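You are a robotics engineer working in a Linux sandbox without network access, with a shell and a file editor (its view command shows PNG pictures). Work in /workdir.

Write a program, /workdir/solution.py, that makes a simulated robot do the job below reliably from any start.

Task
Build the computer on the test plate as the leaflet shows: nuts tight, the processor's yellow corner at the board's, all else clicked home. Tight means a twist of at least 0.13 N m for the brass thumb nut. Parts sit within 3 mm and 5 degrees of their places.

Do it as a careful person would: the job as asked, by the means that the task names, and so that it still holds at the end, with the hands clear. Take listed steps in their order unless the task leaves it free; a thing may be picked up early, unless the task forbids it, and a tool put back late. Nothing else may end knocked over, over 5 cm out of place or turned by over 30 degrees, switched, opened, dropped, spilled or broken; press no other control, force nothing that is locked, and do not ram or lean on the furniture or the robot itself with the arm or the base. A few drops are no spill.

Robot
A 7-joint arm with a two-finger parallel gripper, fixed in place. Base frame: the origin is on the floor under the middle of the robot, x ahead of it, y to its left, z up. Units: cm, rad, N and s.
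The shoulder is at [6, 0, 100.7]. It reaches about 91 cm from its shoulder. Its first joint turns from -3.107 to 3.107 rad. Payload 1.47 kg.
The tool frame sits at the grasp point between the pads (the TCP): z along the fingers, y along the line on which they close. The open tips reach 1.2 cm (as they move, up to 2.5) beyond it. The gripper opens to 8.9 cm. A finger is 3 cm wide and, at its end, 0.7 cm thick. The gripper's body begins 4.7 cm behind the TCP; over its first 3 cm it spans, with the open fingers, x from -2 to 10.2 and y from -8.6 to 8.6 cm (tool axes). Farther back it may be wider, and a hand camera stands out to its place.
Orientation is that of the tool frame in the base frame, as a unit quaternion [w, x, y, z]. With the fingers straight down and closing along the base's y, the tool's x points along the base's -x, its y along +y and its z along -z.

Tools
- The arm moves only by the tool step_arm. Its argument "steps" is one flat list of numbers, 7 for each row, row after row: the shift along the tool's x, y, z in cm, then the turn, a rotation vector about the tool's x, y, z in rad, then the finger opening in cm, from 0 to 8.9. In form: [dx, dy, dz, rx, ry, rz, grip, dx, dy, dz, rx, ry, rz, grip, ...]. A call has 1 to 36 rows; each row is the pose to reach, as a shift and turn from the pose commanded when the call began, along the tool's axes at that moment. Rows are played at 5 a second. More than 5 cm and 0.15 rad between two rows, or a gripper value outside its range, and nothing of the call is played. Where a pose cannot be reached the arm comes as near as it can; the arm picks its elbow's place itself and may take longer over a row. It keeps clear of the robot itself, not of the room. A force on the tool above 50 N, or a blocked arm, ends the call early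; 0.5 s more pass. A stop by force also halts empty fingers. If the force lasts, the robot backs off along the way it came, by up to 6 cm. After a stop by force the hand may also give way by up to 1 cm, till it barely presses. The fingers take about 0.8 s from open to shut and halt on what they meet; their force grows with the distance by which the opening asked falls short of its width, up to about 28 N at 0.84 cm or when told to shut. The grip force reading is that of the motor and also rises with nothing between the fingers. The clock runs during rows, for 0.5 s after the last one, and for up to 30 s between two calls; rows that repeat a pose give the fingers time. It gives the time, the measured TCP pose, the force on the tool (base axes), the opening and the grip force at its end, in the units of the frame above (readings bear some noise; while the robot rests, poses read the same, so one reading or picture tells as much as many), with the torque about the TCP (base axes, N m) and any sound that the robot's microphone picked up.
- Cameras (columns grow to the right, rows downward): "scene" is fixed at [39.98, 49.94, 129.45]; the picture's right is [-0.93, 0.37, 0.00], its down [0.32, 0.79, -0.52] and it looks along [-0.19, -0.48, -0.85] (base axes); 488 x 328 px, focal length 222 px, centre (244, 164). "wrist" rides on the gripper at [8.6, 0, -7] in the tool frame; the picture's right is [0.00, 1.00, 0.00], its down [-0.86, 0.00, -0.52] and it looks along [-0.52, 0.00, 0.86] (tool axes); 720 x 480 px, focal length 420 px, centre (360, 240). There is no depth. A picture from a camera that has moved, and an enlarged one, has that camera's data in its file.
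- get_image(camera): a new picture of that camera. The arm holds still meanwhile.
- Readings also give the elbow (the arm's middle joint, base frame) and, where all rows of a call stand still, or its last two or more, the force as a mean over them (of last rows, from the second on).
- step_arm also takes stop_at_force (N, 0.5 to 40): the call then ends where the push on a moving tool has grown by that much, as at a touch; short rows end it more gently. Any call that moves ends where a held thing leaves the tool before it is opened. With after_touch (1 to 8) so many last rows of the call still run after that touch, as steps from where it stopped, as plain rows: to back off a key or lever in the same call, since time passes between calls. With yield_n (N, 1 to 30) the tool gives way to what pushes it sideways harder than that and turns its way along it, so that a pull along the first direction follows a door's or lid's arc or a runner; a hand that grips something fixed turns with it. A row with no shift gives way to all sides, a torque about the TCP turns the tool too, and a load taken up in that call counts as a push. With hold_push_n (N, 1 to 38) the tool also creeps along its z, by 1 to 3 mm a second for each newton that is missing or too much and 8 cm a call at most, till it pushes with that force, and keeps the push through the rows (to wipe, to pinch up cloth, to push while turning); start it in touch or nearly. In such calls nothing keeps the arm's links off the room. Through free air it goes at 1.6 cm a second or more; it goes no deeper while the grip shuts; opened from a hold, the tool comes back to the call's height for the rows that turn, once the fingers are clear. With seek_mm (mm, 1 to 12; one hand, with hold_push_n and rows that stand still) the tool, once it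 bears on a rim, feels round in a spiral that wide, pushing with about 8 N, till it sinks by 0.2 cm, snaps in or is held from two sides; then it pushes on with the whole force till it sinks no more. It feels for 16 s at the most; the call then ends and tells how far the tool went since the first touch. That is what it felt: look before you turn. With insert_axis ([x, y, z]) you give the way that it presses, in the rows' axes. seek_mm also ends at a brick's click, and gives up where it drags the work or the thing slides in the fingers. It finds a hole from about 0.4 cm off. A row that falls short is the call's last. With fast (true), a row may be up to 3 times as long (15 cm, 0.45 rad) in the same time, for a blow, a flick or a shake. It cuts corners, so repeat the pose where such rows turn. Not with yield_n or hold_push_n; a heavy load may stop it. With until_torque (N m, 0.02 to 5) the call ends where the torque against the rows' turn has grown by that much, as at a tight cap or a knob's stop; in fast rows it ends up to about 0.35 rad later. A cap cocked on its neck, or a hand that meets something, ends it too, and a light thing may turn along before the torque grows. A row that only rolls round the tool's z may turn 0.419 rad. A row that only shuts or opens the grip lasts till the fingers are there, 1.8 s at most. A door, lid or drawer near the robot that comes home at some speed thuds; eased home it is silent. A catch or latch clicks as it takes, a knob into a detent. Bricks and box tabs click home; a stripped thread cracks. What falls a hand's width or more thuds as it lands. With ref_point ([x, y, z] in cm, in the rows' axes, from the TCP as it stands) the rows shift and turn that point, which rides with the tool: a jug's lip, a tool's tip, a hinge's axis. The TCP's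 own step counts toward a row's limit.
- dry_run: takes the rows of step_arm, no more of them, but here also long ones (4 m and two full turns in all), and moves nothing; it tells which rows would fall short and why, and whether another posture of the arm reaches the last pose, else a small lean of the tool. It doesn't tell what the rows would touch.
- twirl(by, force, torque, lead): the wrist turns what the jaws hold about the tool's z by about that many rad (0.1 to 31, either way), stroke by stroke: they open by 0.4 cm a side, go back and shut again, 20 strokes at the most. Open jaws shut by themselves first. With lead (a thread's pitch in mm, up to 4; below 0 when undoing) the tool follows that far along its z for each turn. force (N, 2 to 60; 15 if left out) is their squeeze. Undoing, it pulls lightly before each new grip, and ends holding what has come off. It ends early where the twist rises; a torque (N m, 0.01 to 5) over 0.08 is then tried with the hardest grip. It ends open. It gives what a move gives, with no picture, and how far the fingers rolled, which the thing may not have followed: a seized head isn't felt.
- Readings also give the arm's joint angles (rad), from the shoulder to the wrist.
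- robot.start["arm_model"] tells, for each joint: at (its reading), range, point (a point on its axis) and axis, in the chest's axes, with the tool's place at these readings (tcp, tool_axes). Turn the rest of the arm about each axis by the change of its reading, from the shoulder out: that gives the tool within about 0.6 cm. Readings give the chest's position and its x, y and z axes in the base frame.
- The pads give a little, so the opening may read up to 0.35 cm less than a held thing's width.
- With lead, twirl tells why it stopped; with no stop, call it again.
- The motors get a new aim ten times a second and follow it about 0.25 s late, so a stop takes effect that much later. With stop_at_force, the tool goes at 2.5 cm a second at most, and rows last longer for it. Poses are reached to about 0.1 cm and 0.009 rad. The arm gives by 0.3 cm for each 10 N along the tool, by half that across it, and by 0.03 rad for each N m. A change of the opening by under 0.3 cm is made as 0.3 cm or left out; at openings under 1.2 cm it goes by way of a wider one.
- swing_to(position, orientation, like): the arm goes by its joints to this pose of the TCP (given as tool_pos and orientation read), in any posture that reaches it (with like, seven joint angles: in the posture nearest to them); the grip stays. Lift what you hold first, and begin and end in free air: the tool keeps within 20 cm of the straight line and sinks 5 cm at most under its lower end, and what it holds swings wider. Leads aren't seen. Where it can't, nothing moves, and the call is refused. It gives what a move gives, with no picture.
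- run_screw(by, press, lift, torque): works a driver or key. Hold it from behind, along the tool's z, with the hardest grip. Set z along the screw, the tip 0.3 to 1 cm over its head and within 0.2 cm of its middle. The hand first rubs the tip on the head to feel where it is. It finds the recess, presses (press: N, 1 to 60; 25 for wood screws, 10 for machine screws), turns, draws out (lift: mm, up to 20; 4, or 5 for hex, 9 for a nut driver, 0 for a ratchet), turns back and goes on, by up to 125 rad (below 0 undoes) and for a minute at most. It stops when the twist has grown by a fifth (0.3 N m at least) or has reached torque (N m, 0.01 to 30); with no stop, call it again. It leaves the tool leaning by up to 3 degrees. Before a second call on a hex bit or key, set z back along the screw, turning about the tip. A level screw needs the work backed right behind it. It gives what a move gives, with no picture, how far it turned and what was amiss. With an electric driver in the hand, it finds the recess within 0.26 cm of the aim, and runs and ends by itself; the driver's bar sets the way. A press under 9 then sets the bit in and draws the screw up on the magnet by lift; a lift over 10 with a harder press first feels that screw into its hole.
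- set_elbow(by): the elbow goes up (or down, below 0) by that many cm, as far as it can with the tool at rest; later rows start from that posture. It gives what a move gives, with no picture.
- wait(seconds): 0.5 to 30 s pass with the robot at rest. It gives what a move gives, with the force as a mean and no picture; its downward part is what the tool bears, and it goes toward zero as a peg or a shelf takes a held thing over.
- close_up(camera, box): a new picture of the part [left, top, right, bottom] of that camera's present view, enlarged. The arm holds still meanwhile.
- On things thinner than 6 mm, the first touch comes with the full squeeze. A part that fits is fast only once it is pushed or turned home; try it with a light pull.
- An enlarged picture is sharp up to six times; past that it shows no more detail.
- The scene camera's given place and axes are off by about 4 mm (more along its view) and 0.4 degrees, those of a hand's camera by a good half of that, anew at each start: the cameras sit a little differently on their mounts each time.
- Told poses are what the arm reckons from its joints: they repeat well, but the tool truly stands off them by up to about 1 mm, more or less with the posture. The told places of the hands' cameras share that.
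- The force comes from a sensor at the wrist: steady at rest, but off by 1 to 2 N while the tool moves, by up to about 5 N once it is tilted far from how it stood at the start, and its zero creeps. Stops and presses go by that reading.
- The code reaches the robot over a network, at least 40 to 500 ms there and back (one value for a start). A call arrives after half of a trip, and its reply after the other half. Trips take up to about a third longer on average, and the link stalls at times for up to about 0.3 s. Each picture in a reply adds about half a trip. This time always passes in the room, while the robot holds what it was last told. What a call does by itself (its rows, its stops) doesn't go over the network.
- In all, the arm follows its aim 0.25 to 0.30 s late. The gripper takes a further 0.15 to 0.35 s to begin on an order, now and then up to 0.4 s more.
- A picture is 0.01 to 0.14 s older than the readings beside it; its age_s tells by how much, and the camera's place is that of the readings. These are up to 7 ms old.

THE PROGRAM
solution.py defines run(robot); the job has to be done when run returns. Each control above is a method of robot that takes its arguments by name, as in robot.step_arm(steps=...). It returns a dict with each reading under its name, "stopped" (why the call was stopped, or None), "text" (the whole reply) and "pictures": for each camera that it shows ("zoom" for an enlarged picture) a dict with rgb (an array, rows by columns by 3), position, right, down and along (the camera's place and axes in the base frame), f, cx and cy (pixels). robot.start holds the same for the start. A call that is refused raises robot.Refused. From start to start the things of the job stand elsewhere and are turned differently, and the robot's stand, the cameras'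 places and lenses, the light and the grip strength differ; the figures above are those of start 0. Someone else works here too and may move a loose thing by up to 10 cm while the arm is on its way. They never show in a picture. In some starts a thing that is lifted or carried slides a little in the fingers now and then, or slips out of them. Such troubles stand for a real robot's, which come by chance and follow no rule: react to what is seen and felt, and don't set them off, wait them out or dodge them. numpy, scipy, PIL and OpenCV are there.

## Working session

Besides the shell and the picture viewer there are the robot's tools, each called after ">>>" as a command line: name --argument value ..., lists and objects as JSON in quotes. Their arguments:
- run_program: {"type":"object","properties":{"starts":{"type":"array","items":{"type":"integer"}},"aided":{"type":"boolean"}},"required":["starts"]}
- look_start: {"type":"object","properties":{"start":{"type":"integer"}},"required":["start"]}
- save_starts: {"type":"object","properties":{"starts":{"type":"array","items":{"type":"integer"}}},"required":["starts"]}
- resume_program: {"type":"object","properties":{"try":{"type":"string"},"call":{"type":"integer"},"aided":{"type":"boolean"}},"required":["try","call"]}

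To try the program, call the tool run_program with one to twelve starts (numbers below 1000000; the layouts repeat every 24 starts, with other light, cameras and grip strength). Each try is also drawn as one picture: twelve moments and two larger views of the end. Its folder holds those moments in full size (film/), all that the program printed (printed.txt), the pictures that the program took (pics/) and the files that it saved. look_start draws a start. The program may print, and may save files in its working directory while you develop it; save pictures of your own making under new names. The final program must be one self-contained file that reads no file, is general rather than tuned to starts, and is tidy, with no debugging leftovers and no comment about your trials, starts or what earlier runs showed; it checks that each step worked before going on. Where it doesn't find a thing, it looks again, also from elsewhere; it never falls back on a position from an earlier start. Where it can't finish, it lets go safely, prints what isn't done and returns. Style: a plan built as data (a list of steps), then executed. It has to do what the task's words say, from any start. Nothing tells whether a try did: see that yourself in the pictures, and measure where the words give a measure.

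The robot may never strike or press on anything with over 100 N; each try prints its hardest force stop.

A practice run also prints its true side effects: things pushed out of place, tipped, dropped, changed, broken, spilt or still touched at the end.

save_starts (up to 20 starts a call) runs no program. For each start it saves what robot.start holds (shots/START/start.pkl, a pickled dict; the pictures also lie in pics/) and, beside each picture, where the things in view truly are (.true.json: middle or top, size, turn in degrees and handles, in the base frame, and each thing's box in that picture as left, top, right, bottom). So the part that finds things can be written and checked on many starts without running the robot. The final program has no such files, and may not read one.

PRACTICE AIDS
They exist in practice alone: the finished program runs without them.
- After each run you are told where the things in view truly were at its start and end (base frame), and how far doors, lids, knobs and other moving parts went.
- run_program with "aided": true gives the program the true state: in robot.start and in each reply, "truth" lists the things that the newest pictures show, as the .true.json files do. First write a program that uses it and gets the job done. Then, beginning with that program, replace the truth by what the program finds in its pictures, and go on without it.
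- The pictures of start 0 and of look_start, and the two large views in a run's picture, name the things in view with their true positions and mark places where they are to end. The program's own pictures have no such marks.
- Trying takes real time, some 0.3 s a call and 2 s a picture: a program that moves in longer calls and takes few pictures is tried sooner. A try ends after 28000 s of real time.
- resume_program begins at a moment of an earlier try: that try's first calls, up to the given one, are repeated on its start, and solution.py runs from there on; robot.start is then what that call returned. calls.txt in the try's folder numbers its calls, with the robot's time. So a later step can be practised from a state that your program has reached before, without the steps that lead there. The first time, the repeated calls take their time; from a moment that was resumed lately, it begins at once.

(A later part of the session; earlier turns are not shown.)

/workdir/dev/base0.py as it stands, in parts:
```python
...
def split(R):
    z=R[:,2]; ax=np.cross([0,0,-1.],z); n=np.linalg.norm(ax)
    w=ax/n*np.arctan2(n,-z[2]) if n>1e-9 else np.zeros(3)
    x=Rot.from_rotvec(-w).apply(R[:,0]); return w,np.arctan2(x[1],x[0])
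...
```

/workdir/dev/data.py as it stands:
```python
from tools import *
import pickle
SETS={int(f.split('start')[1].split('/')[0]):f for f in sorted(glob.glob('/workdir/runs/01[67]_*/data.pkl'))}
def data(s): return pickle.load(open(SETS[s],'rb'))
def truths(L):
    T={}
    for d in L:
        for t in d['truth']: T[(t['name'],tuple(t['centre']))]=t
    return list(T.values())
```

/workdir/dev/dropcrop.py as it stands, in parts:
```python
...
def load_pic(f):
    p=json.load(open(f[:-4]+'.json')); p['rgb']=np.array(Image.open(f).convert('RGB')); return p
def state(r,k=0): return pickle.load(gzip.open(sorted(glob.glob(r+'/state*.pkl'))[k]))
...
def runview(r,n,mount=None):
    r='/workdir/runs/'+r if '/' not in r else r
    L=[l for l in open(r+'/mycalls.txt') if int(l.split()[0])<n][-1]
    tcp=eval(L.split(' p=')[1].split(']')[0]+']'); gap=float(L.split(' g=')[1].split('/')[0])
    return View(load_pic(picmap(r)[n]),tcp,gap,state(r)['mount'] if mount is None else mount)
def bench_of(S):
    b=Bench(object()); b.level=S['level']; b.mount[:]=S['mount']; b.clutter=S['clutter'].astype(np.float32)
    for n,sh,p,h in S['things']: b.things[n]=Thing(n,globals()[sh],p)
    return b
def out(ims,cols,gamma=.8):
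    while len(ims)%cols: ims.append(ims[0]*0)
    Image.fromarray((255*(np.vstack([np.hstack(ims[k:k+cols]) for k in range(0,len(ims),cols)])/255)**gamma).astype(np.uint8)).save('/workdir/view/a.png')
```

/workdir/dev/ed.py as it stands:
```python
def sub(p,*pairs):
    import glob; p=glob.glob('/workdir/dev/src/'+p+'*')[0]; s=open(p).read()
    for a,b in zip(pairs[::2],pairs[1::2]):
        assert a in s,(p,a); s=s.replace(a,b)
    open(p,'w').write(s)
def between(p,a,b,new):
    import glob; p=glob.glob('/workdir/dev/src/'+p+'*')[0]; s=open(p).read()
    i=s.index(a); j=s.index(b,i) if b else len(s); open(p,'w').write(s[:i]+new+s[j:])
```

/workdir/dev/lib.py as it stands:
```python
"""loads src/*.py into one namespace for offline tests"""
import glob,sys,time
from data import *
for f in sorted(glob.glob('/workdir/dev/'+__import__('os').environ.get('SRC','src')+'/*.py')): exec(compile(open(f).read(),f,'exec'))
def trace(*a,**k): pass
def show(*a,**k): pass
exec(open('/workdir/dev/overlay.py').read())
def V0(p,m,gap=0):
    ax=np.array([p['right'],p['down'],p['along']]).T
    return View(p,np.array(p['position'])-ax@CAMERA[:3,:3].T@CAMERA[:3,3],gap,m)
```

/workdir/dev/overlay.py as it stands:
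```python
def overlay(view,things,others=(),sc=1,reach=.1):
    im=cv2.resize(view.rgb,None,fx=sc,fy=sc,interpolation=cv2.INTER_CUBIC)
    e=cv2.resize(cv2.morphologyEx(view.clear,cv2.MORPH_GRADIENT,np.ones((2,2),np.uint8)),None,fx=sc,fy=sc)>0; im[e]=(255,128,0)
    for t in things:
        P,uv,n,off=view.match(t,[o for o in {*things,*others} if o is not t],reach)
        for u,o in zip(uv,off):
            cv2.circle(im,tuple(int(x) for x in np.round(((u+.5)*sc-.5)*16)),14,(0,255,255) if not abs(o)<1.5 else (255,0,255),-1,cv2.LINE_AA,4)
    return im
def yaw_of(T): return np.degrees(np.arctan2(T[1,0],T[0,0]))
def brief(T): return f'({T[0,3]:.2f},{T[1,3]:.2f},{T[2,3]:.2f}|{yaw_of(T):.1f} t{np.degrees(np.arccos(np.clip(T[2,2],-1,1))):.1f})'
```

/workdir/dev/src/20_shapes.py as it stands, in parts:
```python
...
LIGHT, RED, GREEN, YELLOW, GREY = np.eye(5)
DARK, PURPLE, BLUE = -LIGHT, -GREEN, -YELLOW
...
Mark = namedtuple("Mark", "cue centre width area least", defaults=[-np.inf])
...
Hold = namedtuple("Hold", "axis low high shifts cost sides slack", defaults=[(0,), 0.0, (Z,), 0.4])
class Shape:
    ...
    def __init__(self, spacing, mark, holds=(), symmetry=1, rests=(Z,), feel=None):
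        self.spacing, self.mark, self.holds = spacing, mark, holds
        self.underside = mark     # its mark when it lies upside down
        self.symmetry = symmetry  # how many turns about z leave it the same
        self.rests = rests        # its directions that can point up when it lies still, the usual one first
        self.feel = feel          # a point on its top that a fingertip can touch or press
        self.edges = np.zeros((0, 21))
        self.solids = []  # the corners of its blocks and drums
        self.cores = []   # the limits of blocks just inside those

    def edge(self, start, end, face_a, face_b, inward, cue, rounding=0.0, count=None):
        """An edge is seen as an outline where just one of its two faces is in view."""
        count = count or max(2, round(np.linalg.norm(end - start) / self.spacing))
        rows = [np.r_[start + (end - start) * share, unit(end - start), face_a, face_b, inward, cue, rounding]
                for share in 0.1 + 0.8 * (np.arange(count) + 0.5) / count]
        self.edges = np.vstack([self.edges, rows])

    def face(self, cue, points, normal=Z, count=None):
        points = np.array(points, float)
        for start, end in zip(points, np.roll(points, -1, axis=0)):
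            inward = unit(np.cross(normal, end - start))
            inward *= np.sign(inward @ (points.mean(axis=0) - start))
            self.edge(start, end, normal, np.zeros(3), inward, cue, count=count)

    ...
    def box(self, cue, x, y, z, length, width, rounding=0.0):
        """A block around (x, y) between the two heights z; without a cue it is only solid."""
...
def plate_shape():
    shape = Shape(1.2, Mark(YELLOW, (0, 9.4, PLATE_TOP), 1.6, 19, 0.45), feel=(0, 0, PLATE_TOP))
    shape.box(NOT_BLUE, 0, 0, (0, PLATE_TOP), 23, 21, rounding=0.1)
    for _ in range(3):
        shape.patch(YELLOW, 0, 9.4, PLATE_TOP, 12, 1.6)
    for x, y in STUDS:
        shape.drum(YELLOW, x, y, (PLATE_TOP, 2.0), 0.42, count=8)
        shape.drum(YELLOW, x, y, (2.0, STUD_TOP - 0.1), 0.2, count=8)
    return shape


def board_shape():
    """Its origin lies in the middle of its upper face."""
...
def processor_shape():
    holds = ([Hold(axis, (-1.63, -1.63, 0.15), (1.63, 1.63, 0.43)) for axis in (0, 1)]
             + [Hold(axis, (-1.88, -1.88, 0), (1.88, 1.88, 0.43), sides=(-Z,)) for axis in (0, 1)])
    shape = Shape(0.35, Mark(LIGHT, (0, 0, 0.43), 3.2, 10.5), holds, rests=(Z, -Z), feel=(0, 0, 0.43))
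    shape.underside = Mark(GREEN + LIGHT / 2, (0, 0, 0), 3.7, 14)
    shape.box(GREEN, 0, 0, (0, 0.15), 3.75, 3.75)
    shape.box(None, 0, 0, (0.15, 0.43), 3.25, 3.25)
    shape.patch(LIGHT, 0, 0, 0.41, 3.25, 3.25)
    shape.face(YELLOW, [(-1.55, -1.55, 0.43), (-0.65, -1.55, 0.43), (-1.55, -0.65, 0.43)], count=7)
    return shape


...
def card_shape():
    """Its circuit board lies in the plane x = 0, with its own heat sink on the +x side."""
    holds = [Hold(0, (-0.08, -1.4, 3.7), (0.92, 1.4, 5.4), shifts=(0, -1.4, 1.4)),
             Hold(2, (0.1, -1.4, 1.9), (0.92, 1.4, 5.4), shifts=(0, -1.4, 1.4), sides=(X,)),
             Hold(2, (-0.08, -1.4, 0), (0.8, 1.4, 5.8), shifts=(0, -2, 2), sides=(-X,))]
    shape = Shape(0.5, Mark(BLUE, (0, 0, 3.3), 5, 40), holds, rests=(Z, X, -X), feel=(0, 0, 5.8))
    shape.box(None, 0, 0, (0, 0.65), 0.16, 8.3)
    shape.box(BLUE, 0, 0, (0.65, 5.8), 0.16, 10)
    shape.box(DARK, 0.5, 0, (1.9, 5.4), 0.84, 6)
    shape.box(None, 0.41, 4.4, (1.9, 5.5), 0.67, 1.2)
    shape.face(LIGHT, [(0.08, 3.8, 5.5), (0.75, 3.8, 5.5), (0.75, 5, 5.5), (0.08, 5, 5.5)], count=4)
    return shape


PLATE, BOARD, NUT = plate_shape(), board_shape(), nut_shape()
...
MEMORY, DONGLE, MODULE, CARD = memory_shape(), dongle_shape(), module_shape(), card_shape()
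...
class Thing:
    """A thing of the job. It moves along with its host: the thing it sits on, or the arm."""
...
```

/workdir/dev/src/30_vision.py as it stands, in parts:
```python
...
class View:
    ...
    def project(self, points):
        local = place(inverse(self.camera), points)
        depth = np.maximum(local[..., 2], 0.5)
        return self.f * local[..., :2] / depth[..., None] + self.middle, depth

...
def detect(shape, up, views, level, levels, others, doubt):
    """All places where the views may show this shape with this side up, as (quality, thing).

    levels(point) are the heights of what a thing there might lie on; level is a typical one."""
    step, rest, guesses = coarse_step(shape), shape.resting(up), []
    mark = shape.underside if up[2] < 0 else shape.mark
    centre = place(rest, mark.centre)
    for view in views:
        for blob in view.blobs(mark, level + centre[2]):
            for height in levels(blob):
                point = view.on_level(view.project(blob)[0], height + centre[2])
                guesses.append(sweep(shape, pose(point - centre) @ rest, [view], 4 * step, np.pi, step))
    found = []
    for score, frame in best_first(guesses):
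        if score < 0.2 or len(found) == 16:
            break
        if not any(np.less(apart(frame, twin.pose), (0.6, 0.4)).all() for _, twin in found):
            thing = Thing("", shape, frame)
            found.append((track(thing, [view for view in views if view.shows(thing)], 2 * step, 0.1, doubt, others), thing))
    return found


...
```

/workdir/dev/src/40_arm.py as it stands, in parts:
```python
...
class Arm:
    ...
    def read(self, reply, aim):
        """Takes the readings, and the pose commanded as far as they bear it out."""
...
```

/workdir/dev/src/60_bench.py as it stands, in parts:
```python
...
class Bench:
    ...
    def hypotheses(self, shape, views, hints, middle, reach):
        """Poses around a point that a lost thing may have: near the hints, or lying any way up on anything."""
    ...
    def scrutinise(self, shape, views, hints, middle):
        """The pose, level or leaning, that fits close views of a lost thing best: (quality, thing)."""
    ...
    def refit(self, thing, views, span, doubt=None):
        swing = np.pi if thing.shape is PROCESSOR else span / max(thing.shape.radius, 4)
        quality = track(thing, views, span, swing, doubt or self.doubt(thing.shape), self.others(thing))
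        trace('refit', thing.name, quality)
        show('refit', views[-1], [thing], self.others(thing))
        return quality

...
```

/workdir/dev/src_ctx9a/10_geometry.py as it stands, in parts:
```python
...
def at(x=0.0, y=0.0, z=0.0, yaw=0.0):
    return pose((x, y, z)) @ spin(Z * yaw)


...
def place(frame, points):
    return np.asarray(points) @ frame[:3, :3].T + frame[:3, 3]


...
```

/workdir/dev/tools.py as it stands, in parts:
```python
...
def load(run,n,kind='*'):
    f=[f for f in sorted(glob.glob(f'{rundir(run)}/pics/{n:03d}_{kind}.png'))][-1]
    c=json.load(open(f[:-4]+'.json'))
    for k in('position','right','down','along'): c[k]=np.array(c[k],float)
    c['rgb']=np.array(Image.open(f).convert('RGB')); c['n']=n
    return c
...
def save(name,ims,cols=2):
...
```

View /workdir/view/a.png

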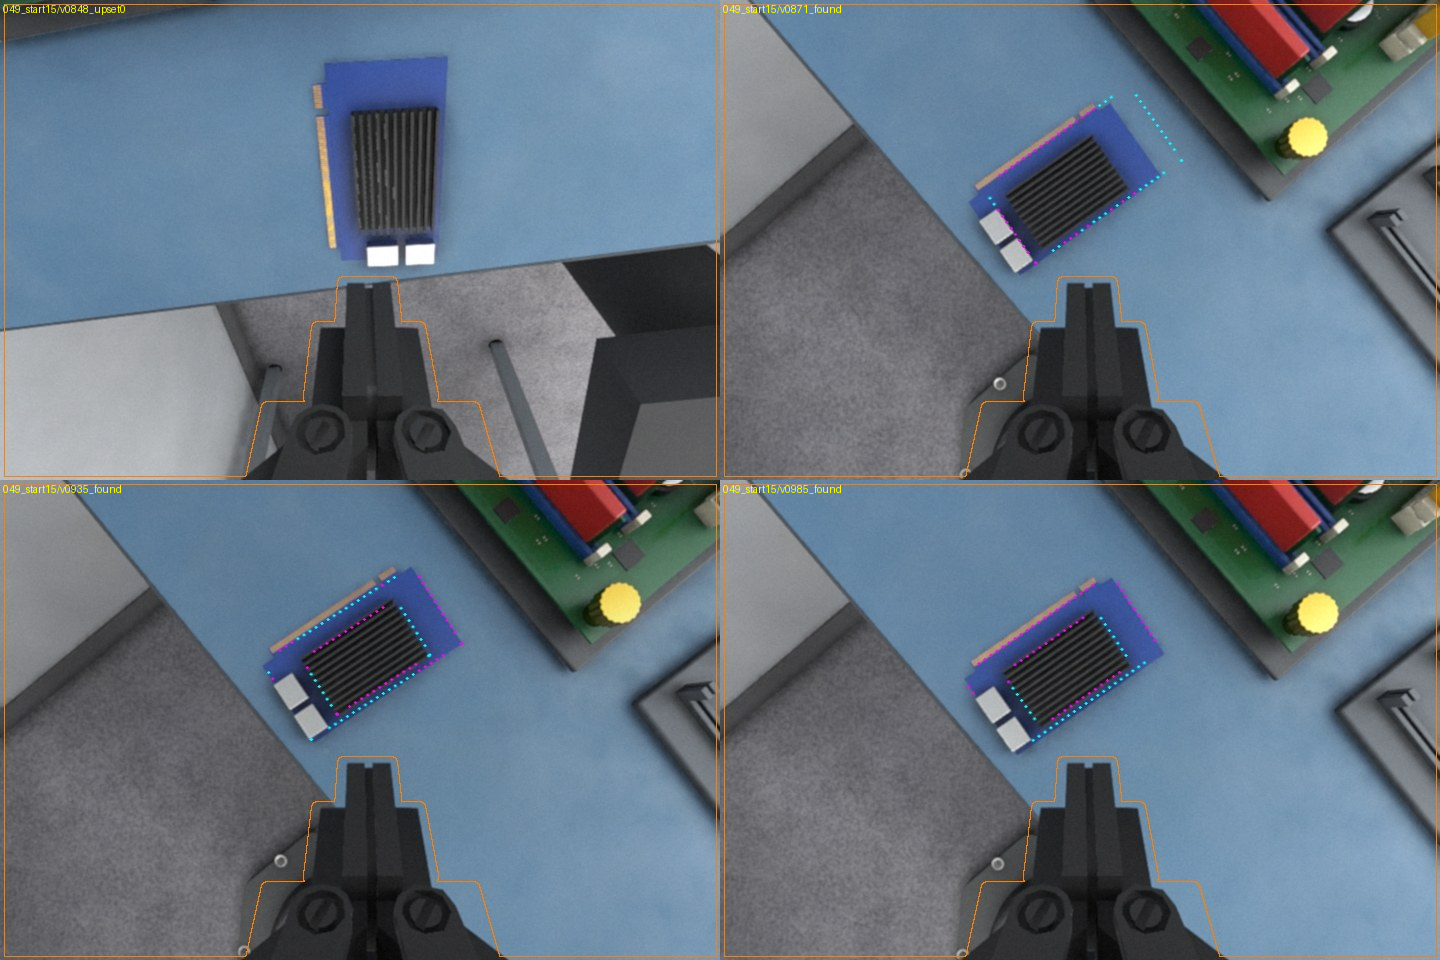

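```bash
cd /workdir/dev; ls; ls ../runs/049_start15/pics | grep png | sort -n | head -20 | tr '\n' ' '; cat t_flip2.py | head -30
```

```text
ba1.py
base0.py
board007.pkl
build.py
data.py
dropcrop.py
dropmont.py
drops.py
e1.py
e10.py
e2.py
e3.py
e31.py
e32.py
e33.py
e34.py
e35.py
e36.py
e37.py
e38.py
e39.py
e4.py
e40.py
e41.py
e42.py
e5.py
e6.py
e7.py
e8.py
e9.py
ed.py
eng0.py
fitboard.py
fitboard2.py
fitholder.py
fitsmall.py
hov.py
kin0.py
last.sh
lib.py
lost.sh
mont.py
mount10.pkl
mounts.pkl
overlay.py
p0.py
p1.py
p2.py
p3.py
p4.py
resid.py
s1.py
sl.sh
src
src_ctx5
src_ctx7a
src_ctx8a
src_ctx9a
t_a.py
t_bench.py
t_cal.py
t_card.py
t_cl.py
t_close.py
t_detect.py
t_flip.py
t_flip2.py
t_grasps.py
t_lost.py
t_miss.py
t_n.py
t_refit.py
t_route.py
t_sing.py
t_sw.py
t_v.py
tools.py
tr.sh
vm.py
wrap.py
x1.py
x2.py
x3.py
x4.py
x5.py
x_swing.py
x_swing2.py
x_thin.py
x_upset.py
xa.py
872_wrist.png 876_wrist.png 880_wrist.png 899_wrist.png 904_wrist.png 909_wrist.png 912_wrist.png 915_wrist.png 919_wrist.png 924_wrist.png 927_wrist.png 930_wrist.png 933_wrist.png 936_wrist.png 939_wrist.png 942_wrist.png 945_wrist.png 948_wrist.png 952_wrist.png 955_wrist.png from dropcrop import *
import lib
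P=[]
def tr(*a):
    if a[0]=='plan': P[:]=[round(float(x),1) for x in a[2:] if isinstance(x,(float,np.floating))]
lib.trace=tr
for r in sorted(glob.glob('/workdir/runs/03[167]_*'))[int(sys.argv[2])::2]:
  for name,up in eval(sys.argv[1]):
    k=[s.part for s in PLAN].index(name)
    try: S=state(r,k)
    except IndexError: continue
    b=bench_of(S); b.ground=np.unpackbits(S['ground']).reshape(MAP_CELLS)>0
    job=Job.__new__(Job); job.bench=b
    part=b.things[name]; step=PLAN[k]; goal=b.things[step.host].pose@step.seat
    xy=b.free_spots(part,2)[0][:2]
    part.pose=at(*xy,b.level,1)@part.shape.resting(up); print(r[-11:],name[:6],up[up!=0],end=': '); t0=time.time()
    for k in range(4):
        try: m=plan_move(part,goal,job.stops(part,goal),b.terrain(part),[])
        except Trouble as t: print('NO WAY',end=''); break
        print(P[:2],end=' '); part.pose=m.target
        if m.final or .1<abs(m.target[2,2])<.9:
            print(to_polar(m.source@m.grasp.frame).round(1)[[0,3,4,5]],to_polar(m.target@m.grasp.frame).round(1)[[0,3,4,5]],'low %.1f'%(place(m.target,part.shape.outline)[:,2].min()-b.level),end=''); break
    print(' %.0fs'%(time.time()-t0),flush=True)
```

```bash
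cd /workdir/dev; cat lib.py dropcrop.py | head -70; cat t_lost.py | head -40; cat t_card.py | head -30
```

```text
"""loads src/*.py into one namespace for offline tests"""
import glob,sys,time
from data import *
for f in sorted(glob.glob('/workdir/dev/'+__import__('os').environ.get('SRC','src')+'/*.py')): exec(compile(open(f).read(),f,'exec'))
def trace(*a,**k): pass
def show(*a,**k): pass
exec(open('/workdir/dev/overlay.py').read())
def V0(p,m,gap=0):
    ax=np.array([p['right'],p['down'],p['along']]).T
    return View(p,np.array(p['position'])-ax@CAMERA[:3,:3].T@CAMERA[:3,3],gap,m)
from lib import *
from drops import *
import gzip
from PIL import Image
KEY={'coin cell':'coin cell','processor':'processor','dongle':'purple licence dongle','first memory module':'red memory module','second memory module':'red memory module','graphics card':'blue graphics card','first nut':'brass thumb nut','second nut':'brass thumb nut','third nut':'brass thumb nut','power module':'yellow power module','heat sink':'heat sink','fan':'processor fan'}
def load_pic(f):
    p=json.load(open(f[:-4]+'.json')); p['rgb']=np.array(Image.open(f).convert('RGB')); return p
def state(r,k=0): return pickle.load(gzip.open(sorted(glob.glob(r+'/state*.pkl'))[k]))
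def case(s,name,run='025'):
    r=f'/workdir/runs/{run}_start{s}'; S=state(r); pm=picmap(r)
    rec=[x for x in json.load(open(r+'/drops.json')) if x['name']==name][0]
    V=[View(load_pic(pm[p['n']]),p['tcp'],p['gap'],S['mount']) for p in rec['pics']]
    p0=[p for n,sh,p,h in S['things'] if n==name][0]
    T=[t for p in rec['pics'] for t in p['truth'] if t['name']==KEY[name]]
    t=min(T,key=lambda t:np.linalg.norm(np.array(t['centre'])-p0[:3,3]))
    return V,t,S
def crop(v,c,half,S):
    u,d=v.project(np.array(c,float)); w=half*v.f/d; k=S/(2*w)
    M=np.array([[k,0,S/2-k*u[0]],[0,k,S/2-k*u[1]]]); return cv2.warpAffine(v.rgb,M,(S,S),flags=cv2.INTER_CUBIC)
if __name__=='__main__':
    rows=[]
    for k in (0,1,2):
        rows.append(np.hstack([crop(case(s,'coin cell')[0][k],case(s,'coin cell')[1]['centre'],2.2,200) for s in (4,9,11,12,18)]+[crop(case(s,'processor')[0][k],case(s,'processor')[1]['centre'],3,200) for s in (12,)]))
    rows.append(np.hstack([crop(case(s,n)[0][2],case(s,n)[1]['centre'],h,400) for s,n,h in ((18,'graphics card',7),(11,'second memory module',7.5),(9,'dongle',3))]))
    Image.fromarray((255*(np.vstack(rows)/255)**.75).astype(np.uint8)).save('/workdir/view/a.png')
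    print(case(18,'graphics card')[1]); print(case(18,'coin cell')[1])
def runview(r,n,mount=None):
    r='/workdir/runs/'+r if '/' not in r else r
    L=[l for l in open(r+'/mycalls.txt') if int(l.split()[0])<n][-1]
    tcp=eval(L.split(' p=')[1].split(']')[0]+']'); gap=float(L.split(' g=')[1].split('/')[0])
    return View(load_pic(picmap(r)[n]),tcp,gap,state(r)['mount'] if mount is None else mount)
def bench_of(S):
    b=Bench(object()); b.level=S['level']; b.mount[:]=S['mount']; b.clutter=S['clutter'].astype(np.float32)
    for n,sh,p,h in S['things']: b.things[n]=Thing(n,globals()[sh],p)
    return b
def out(ims,cols,gamma=.8):
    while len(ims)%cols: ims.append(ims[0]*0)
    Image.fromarray((255*(np.vstack([np.hstack(ims[k:k+cols]) for k in range(0,len(ims),cols)])/255)**gamma).astype(np.uint8)).save('/workdir/view/a.png')
from dropcrop import *
def brief(T): return f'({T[0,3]:.1f},{T[1,3]:.1f},{T[2,3]:.1f}|{yaw_of(T):.0f} t{np.degrees(np.arccos(np.clip(T[2,2],-1,1))):.0f})'
PL=[]
def trace(*a):
    if a[0]=='plus': PL.append(a[1].round(1))
import lib; lib.trace=trace
ims=[]
for run,ss in (('025',(4,9,11,12,18)),('026',(0,10,3))):
  for s in ss:
    r=f'/workdir/runs/{run}_start{s}'
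    for rec in json.load(open(r+'/drops.json')):
        name=rec['name']
        if not any(k in name for k in sys.argv[1:]): continue
        V,t,S=case(s,name,run); b=bench_of(S); th=b.things[name]; b.fallen[name]=[th.pose]
        for n in b.things:
            if n not in('parts holder','test plate','motherboard',name) and n in [x['name'] for x in json.load(open(r+'/drops.json'))] and not ('nut' in n or 'memory' in n and 'memory' in name): b.fallen[n]=[]
        t0=time.time(); c=np.array(t['centre'])
        H=b.scrutinise(th.shape,V,[th.pose],c)
        if not H: print(run,s,name,'NONE'); continue
        q,g=H[0]; PL.clear()
        if th.shape is CELL: shows_plus(g,V)
        e=place(g.pose,(g.shape.outline.min(0)+g.shape.outline.max(0))/2)-c
        print(run,s,name[:12].ljust(12),'q %.2f'%q,'err',e.round(2),'tilt %.0f/%d'%(np.degrees(np.arccos(np.clip(g.pose[2,2],-1,1))),t['tilt']),'yaw %.0f/%.0f'%(yaw_of(g.pose),t['yaw']),'%.0fs'%(time.time()-t0),PL or '',flush=True)
from dropcrop import *
r='/workdir/runs/031_start1'; S=state(r,-1); b=bench_of(S)
part=b.things['graphics card']; goal=b.things['motherboard'].pose@PLAN[-1].seat
for name,f in (('src',part.pose),('goal',goal)):
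    print(name,brief(f))
    for lean in (0,4,8):
        rows=[]
        for g in grasps_of(CARD):
            t=f@spin(Y*np.radians(lean))@g.frame
            rows.append((max(stretch(t),stretch(pose(2*Z)@t)),*to_polar(t)[[0,3,4,5]],g.frame[1,3]))
        print(lean,np.array(sorted(rows)[:2]).round(2))
import lib
for g in sorted(grasps_of(CARD),key=lambda g:stretch(goal@g.frame))[:60:6]:
    t=goal@g.frame; print('%.2f %.2f'%(stretch(t),stretch(pose(Z)@t)),to_polar(t).round(2),g.frame[:3,3].round(1),g.cost)
```

```bash
cd /workdir/dev; cat drops.py | head -30; cat > t_cardgeo.py <<'E'
from dropcrop import *
r='/workdir/runs/049_start15'
S=state('/workdir/runs/037_start15',-1); m=S['mount']
fs=sorted(glob.glob(r+'/pics/*wrist.png'),key=lambda f:int(f.split('/')[-1].split('_')[0]))
V=[V0(load_pic(f),m) for f in fs]
lev=S['level']; print(lev)
frame=at(36.0,37.2,lev,np.radians(float(sys.argv[1])))
ims=[]
for k in (3,4,5,10,11,12):
  row=[]
  for h in (.16,1.0):
    s=50; g=np.array([[(x,y,h) for x in (np.arange(600)-300)/s] for y in (np.arange(400)-200)/s])
    uv=V[k].project(place(frame,g))[0].astype(np.float32)
    im=cv2.remap(V[k].rgb,uv[...,0],uv[...,1],cv2.INTER_CUBIC)
    for i in range(0,600,50): im[::6,i]=(255,255,0)
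    for i in range(0,400,50): im[i,::6]=(255,255,0)
    row.append(im)
  ims.append(np.hstack(row))
Image.fromarray(np.vstack(ims[:3])).save('/workdir/view/a.png')
Image.fromarray(np.vstack(ims[3:])).save('/workdir/view/b.png')
E
python3 t_cardgeo.py -11
```

```text
import json,glob
def picmap(r):
    ns=[int(l.split()[0]) for l in open(r+'/calls.txt') if 'get_image' in l]
    return dict(zip(ns,sorted(glob.glob(r+'/pics/*_wrist.png'))[1:]))
74.00956658747883
```

View /workdir/view/a.png

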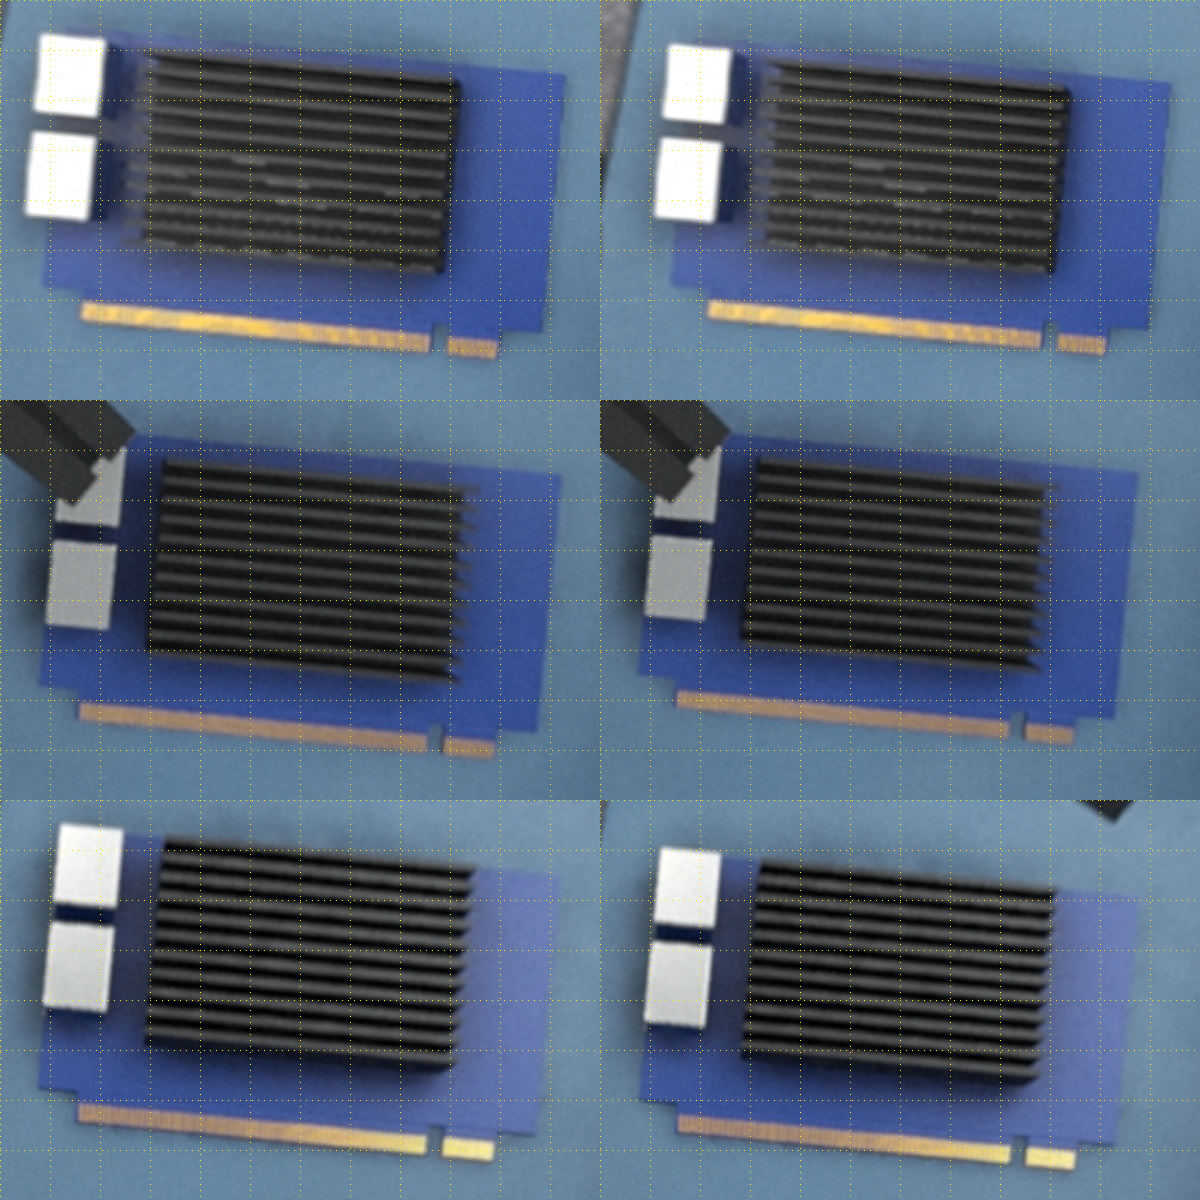

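```bash
cd /workdir/dev; sed -i 's/for h in (.16,1.0)/for h in (.16,float(sys.argv[2]))/' t_cardgeo.py; python3 t_cardgeo.py -5.6 0.95
```

```text
74.00956658747883
```

View /workdir/view/a.png

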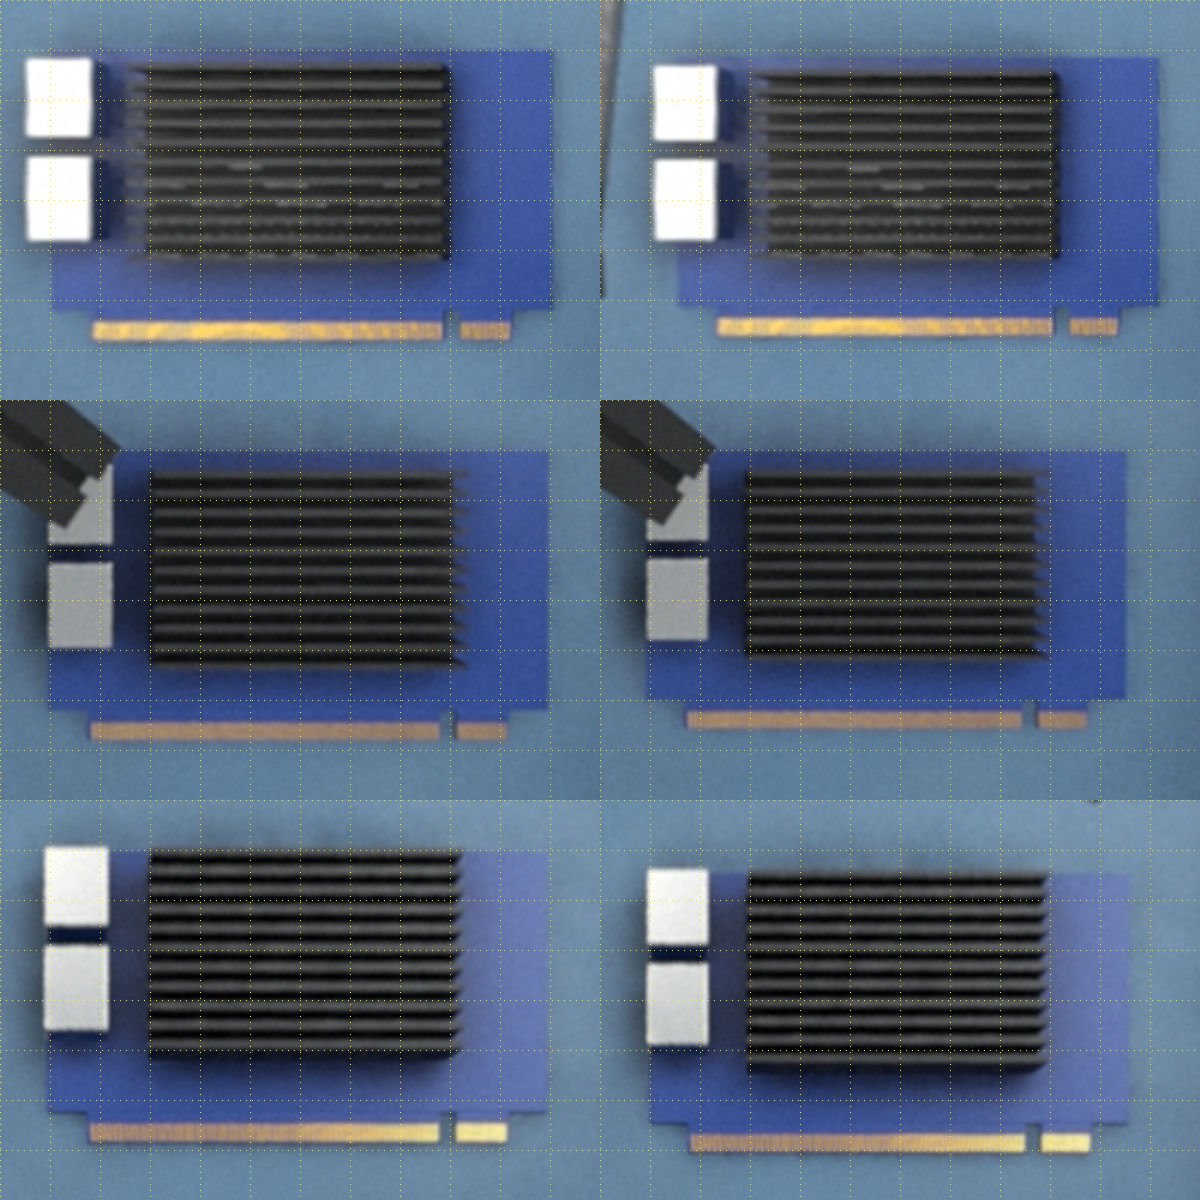

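```bash
cd /workdir/dev; cp -r src src_ctx10a; python3 - <<'E'
from ed import *
sub('20','''    shape.box(DARK, 0.5, 0, (1.9, 5.4), 0.84, 6)
''','''    shape.box(DARK, 0.5, 0, (1.6, 5.4), 0.84, 6)
''','''    return shape


PLATE, BOARD''','''    for low, high in ((2, 3.6), (3.95, 5.5)):
        shape.face(LIGHT, [(0.75, 3.78, low), (0.75, 5, low), (0.75, 5, high), (0.75, 3.78, high)], X)
    return shape


PLATE, BOARD''','Hold(2, (0.1, -1.4, 1.9), (0.92, 1.4, 5.4)','Hold(2, (0.1, -1.4, 1.6), (0.92, 1.4, 5.4)')
E
cat > t_card2.py <<'E'
from dropcrop import *
import lib,re
def brief(T): return f'({T[0,3]:.2f},{T[1,3]:.2f},{T[2,3]:.2f}|z-> {T[:3,2].round(2)} x-> {T[:3,0].round(2)})'
r='/workdir/runs/049_start15'
S=pickle.load(gzip.open('/workdir/runs/037_start15/state0812.pkl')); m=S['mount']
fs=sorted(glob.glob(r+'/pics/*wrist.png'),key=lambda f:int(f.split('/')[-1].split('_')[0]))
V=[V0(load_pic(f),m) for f in fs]
b=bench_of(S); b.fallen['graphics card']=[]; ims=[]
for sel in ((3,4,5),(7,8,9),(10,11,12),(13,14,15)):
    vs=[V[k] for k in sel]; c=np.array([36,37.2,74.5])
    print(sel,'hyp',[(round(q,2),brief(t.pose)) for q,t in b.hypotheses(CARD,vs,[],c,24)[:2]])
    H=b.scrutinise(CARD,vs,[],c); print('   scr',[(round(q,2),brief(t.pose)) for q,t in H])
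    if H:
        ims.append(overlay(vs[1],[H[0][1]],[]))
        print('   single',[round(b.refit(Thing('',CARD,H[0][1].pose),[v],1.2),2) for v in vs])
out(ims,2)
Q=[]
for r in sorted(glob.glob('/workdir/runs/03[67]_*')):
    S=state(r); L=open(r+'/log.txt').read()
    n=re.findall(r'\[(\d+) \d+\] refit graphics card',L)[:2]
    for k in n:
        b=bench_of(S); t=b.things['graphics card']; Q.append(b.refit(t,[runview(r,int(k))],1.2))
print(np.round(Q,2))
E
python3 t_card2.py; SRC=src_ctx10a python3 t_card2.py | tail -2; python3 t_card2.py >/dev/null
```

```text
(3, 4, 5) hyp [(np.float64(0.59), '(36.22,39.99,74.08|z-> [-0.1 -1.   0. ] x-> [-0.  0.  1.])'), (np.float64(0.29), '(35.75,33.64,74.93|z-> [0.08 1.   0.  ] x-> [-0.  0. -1.])')]
   scr [(np.float64(0.59), '(36.22,39.99,74.08|z-> [-0.1 -1.   0. ] x-> [-0.  0.  1.])')]
   single [np.float64(0.57), np.float64(0.53), np.float64(0.79)]
(7, 8, 9) hyp [(np.float64(0.56), '(36.24,40.00,74.07|z-> [-0.1 -1.  -0. ] x-> [-0. -0.  1.])'), (np.float64(0.44), '(37.43,39.87,74.93|z-> [-0.09 -1.   -0.  ] x-> [ 0.  0. -1.])')]
   scr [(np.float64(0.58), '(36.22,40.00,73.96|z-> [-0.09 -1.    0.  ] x-> [0. 0. 1.])')]
   single [np.float64(0.64), np.float64(0.55), np.float64(0.6)]
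(10, 11, 12) hyp [(np.float64(0.31), '(38.63,33.32,74.93|z-> [0.09 1.   0.  ] x-> [ 0.  0. -1.])')]
   scr [(np.float64(0.33), '(38.52,33.36,75.25|z-> [ 0.09  1.   -0.  ] x-> [ 0. -0. -1.])')]
   single [np.float64(0.66), np.float64(0.56), np.float64(0.29)]
(13, 14, 15) hyp [(np.float64(0.41), '(44.97,37.97,77.23|z-> [1.   0.05 0.  ] x-> [ 0. -0. -1.])'), (np.float64(0.36), '(38.60,33.27,74.93|z-> [0.09 1.   0.  ] x-> [-0.  0. -1.])')]
   scr [(np.float64(0.36), '(38.60,33.27,74.93|z-> [0.09 1.   0.  ] x-> [-0.  0. -1.])')]
   single [np.float64(0.59), np.float64(0.56), np.float64(0.35)]
[0.78 0.82 0.71 0.79 0.76 0.81 0.01 0.38 0.76 0.84 0.77 0.84 0.75 0.87 0.83 0.75 0.2  0.17 0.71 0.78 0.12 0.05 0.73 0.83 0.77 0.87]
   single [np.float64(0.59), np.float64(0.56), np.float64(0.35)]
[0.78 0.83 0.71 0.77 0.76 0.82 0.01 0.38 0.76 0.83 0.77 0.86 0.75 0.88 0.85 0.75 0.2  0.17 0.71 0.7  0.12 0.05 0.73 0.84 0.77 0.85]
```

View /workdir/view/a.png

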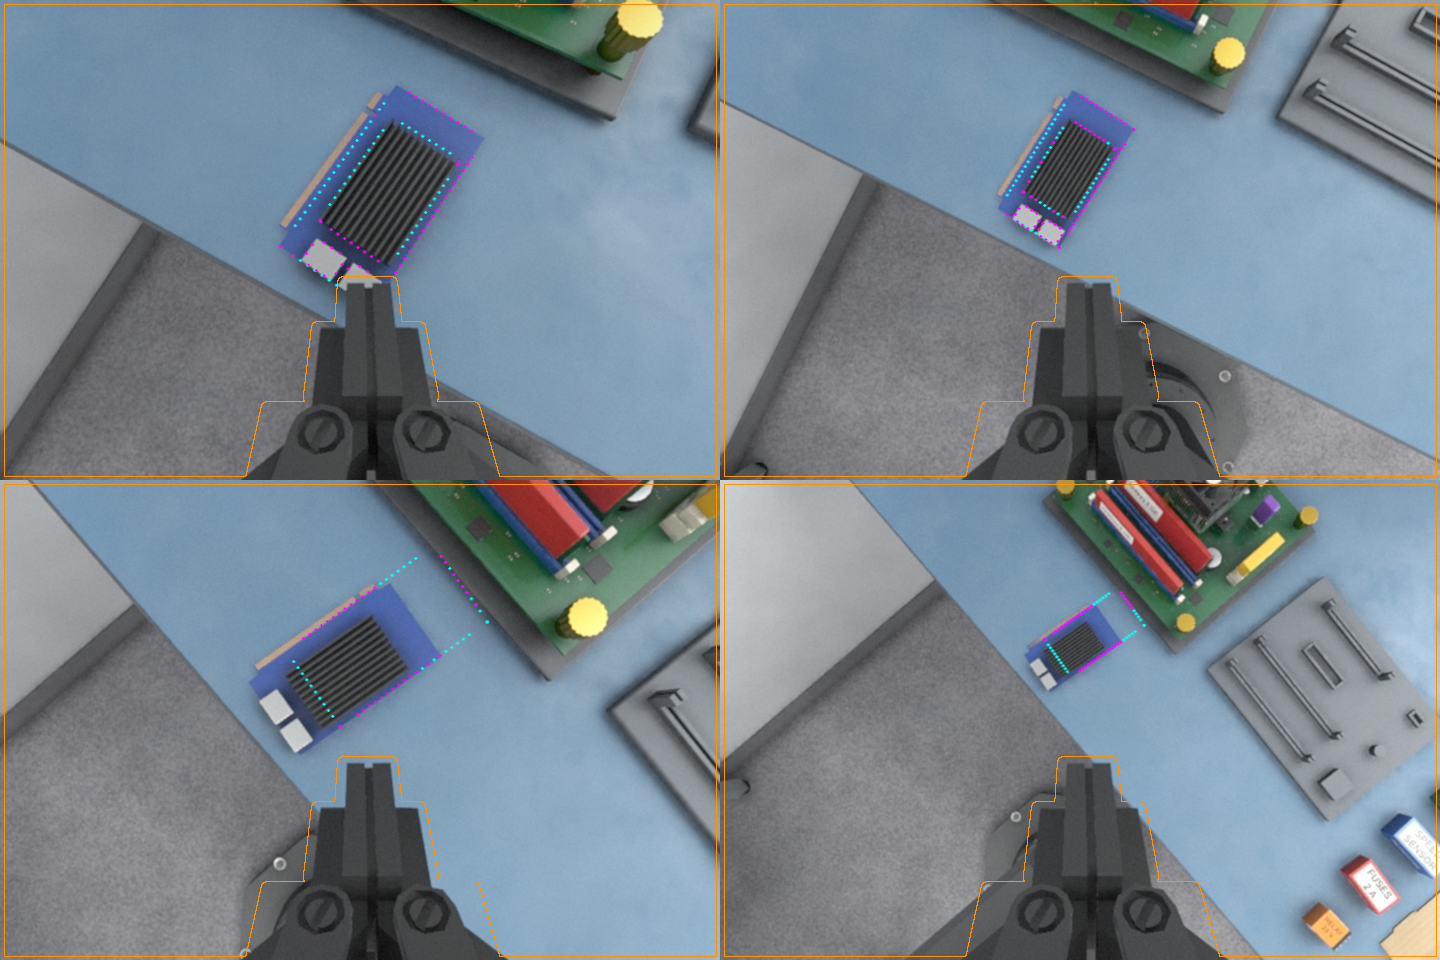

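```bash
cd /workdir/dev; python3 - <<'E'
from ed import *
sub('20','''        self.underside = mark     # its mark when it lies upside down
''','''        self.other_marks = {}     # its marks when other directions than the usual one point up
''','''    shape.underside = Mark(GREEN + LIGHT / 2, (0, 0, 0), 3.7, 14)
''','''    shape.other_marks[0, 0, -1] = Mark(GREEN + LIGHT / 2, (0, 0, 0), 3.7, 14)
''','''    shape.box(None, 0, 0, (0, 0.65), 0.16, 8.3)
    shape.box(BLUE, 0, 0, (0.65, 5.8), 0.16, 10)
''','''    shape.other_marks[1, 0, 0] = Mark(DARK, (0.92, 0, 3.5), 3.8, 23)
    shape.box(None, 0, 0, (0, 0.65), 0.16, 8.3)
    shape.box(BLUE, 0, 0, (0.65, 5.8), 0.16, 10)
    shape.edges = shape.edges[shape.edges[:, 2] > 0.7]
    for side in (X, -X):
        shape.edge(0.08 * side + (0, -4, 0.36), 0.08 * side + (0, 4, 0.36), side, 0 * X, Z, BLUE, count=8)
''','(1.6, 5.4), 0.84, 6)','(1.6, 5.36), 0.84, 6)')
sub('30','shape.underside if up[2] < 0 else shape.mark','shape.other_marks.get(tuple(up), shape.mark)')
E
python3 t_card2.py
```

```text
(3, 4, 5) hyp [(np.float64(0.64), '(36.23,39.99,74.08|z-> [-0.1 -1.   0. ] x-> [-0.  0.  1.])'), (np.float64(0.33), '(35.23,33.81,74.92|z-> [ 0.1  1.  -0. ] x-> [-0. -0. -1.])')]
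   scr [(np.float64(0.64), '(36.23,39.99,74.08|z-> [-0.1 -1.   0. ] x-> [-0.  0.  1.])')]
   single [np.float64(0.69), np.float64(0.66), np.float64(0.64)]
(7, 8, 9) hyp [(np.float64(0.67), '(36.24,40.00,74.07|z-> [-0.1 -1.   0. ] x-> [0. 0. 1.])'), (np.float64(0.38), '(36.83,33.57,74.93|z-> [ 0.1  1.  -0. ] x-> [ 0. -0. -1.])')]
   scr [(np.float64(0.68), '(36.23,40.00,73.96|z-> [-0.1 -1.   0. ] x-> [0. 0. 1.])')]
   single [np.float64(0.83), np.float64(0.69), np.float64(0.63)]
(10, 11, 12) hyp [(np.float64(0.69), '(36.21,40.02,74.07|z-> [-0.1 -1.   0. ] x-> [-0.  0.  1.])'), (np.float64(0.31), '(38.80,33.53,74.92|z-> [ 0.05  1.   -0.  ] x-> [-0. -0. -1.])')]
   scr [(np.float64(0.7), '(36.20,40.02,73.99|z-> [-0.1 -1.   0. ] x-> [-0.  0.  1.])')]
   single [np.float64(0.77), np.float64(0.76), np.float64(0.71)]
(13, 14, 15) hyp [(np.float64(0.7), '(36.23,39.97,74.08|z-> [-0.1 -1.  -0. ] x-> [ 0. -0.  1.])'), (np.float64(0.39), '(38.71,33.49,74.93|z-> [ 0.06  1.   -0.  ] x-> [-0. -0. -1.])')]
   scr [(np.float64(0.7), '(36.23,39.97,74.08|z-> [-0.1 -1.  -0. ] x-> [ 0. -0.  1.])')]
   single [np.float64(0.8), np.float64(0.76), np.float64(0.61)]
[0.83 0.83 0.8  0.81 0.83 0.81 0.01 0.2  0.85 0.86 0.86 0.85 0.81 0.87 0.84 0.77 0.27 0.23 0.75 0.63 0.15 0.04 0.79 0.83 0.84 0.88]
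```

View /workdir/view/a.png

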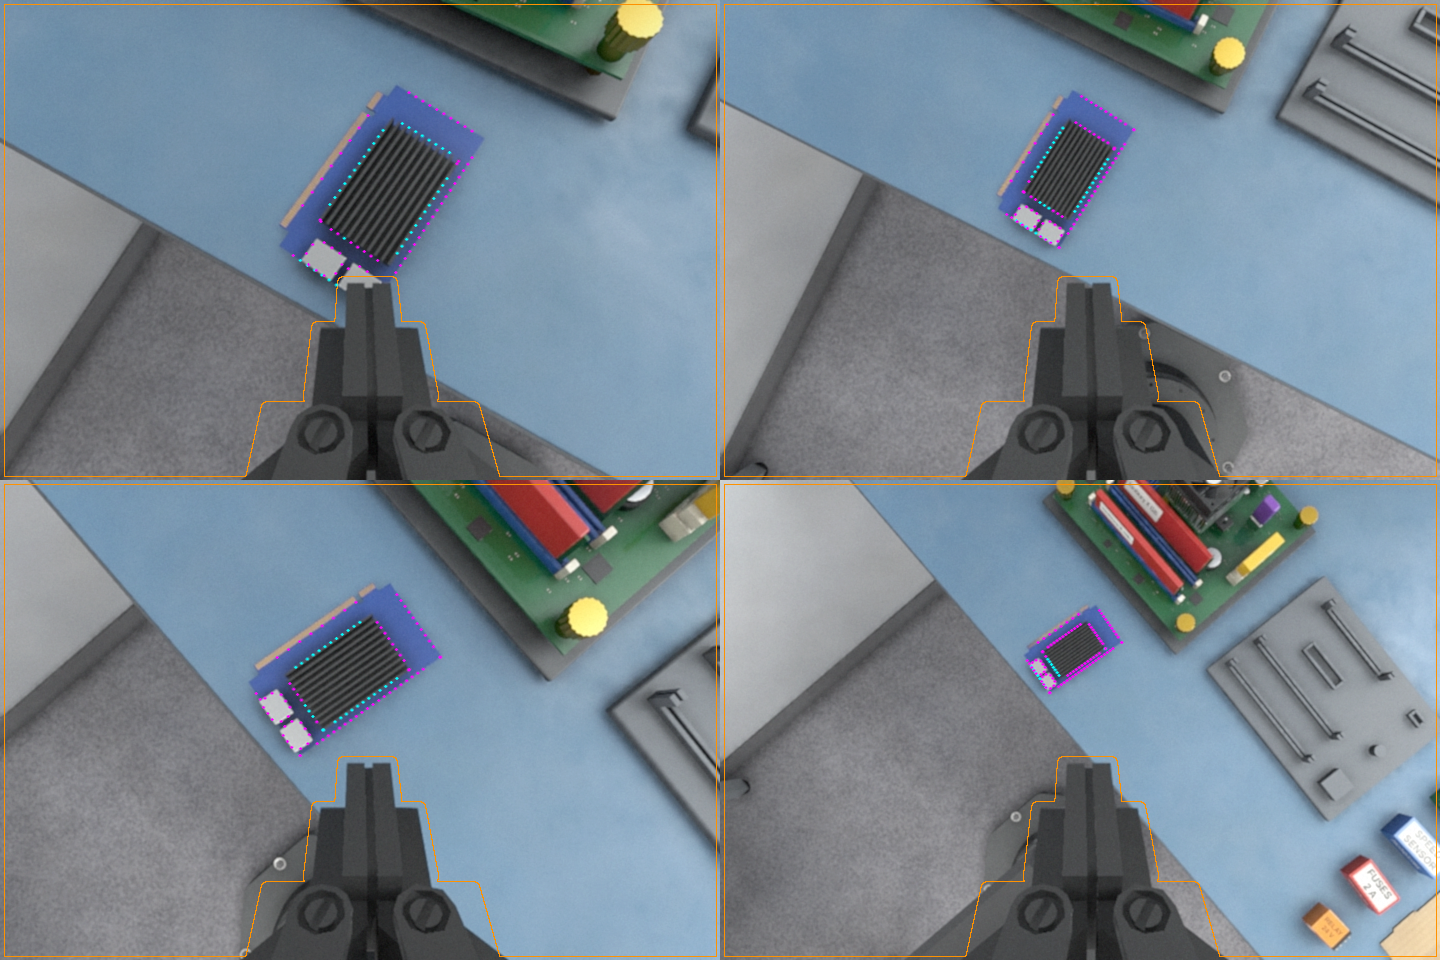

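```bash
cd /workdir/dev; python3 - <<'E'
from ed import *
sub('20','shape.box(DARK, 0.5, 0, (1.6','shape.box(GREY + DARK, 0.5, 0, (1.6')
E
python3 t_card2.py | grep -v hyp
```

```text
   scr [(np.float64(0.75), '(36.23,39.99,74.07|z-> [-0.1 -1.   0. ] x-> [-0.  0.  1.])')]
   single [np.float64(0.85), np.float64(0.76), np.float64(0.67)]
   scr [(np.float64(0.76), '(36.24,40.00,74.07|z-> [-0.1 -1.   0. ] x-> [0. 0. 1.])')]
   single [np.float64(0.91), np.float64(0.77), np.float64(0.67)]
   scr [(np.float64(0.78), '(36.20,40.02,73.99|z-> [-0.1 -1.   0. ] x-> [-0.  0.  1.])')]
   single [np.float64(0.87), np.float64(0.81), np.float64(0.74)]
   scr [(np.float64(0.83), '(36.23,39.96,74.08|z-> [-0.1 -1.  -0. ] x-> [ 0. -0.  1.])')]
   single [np.float64(0.93), np.float64(0.89), np.float64(0.71)]
[0.85 0.84 0.87 0.84 0.86 0.64 0.01 0.21 0.91 0.89 0.87 0.85 0.86 0.89 0.88 0.8  0.33 0.23 0.76 0.65 0.14 0.05 0.81 0.84 0.91 0.91]
```

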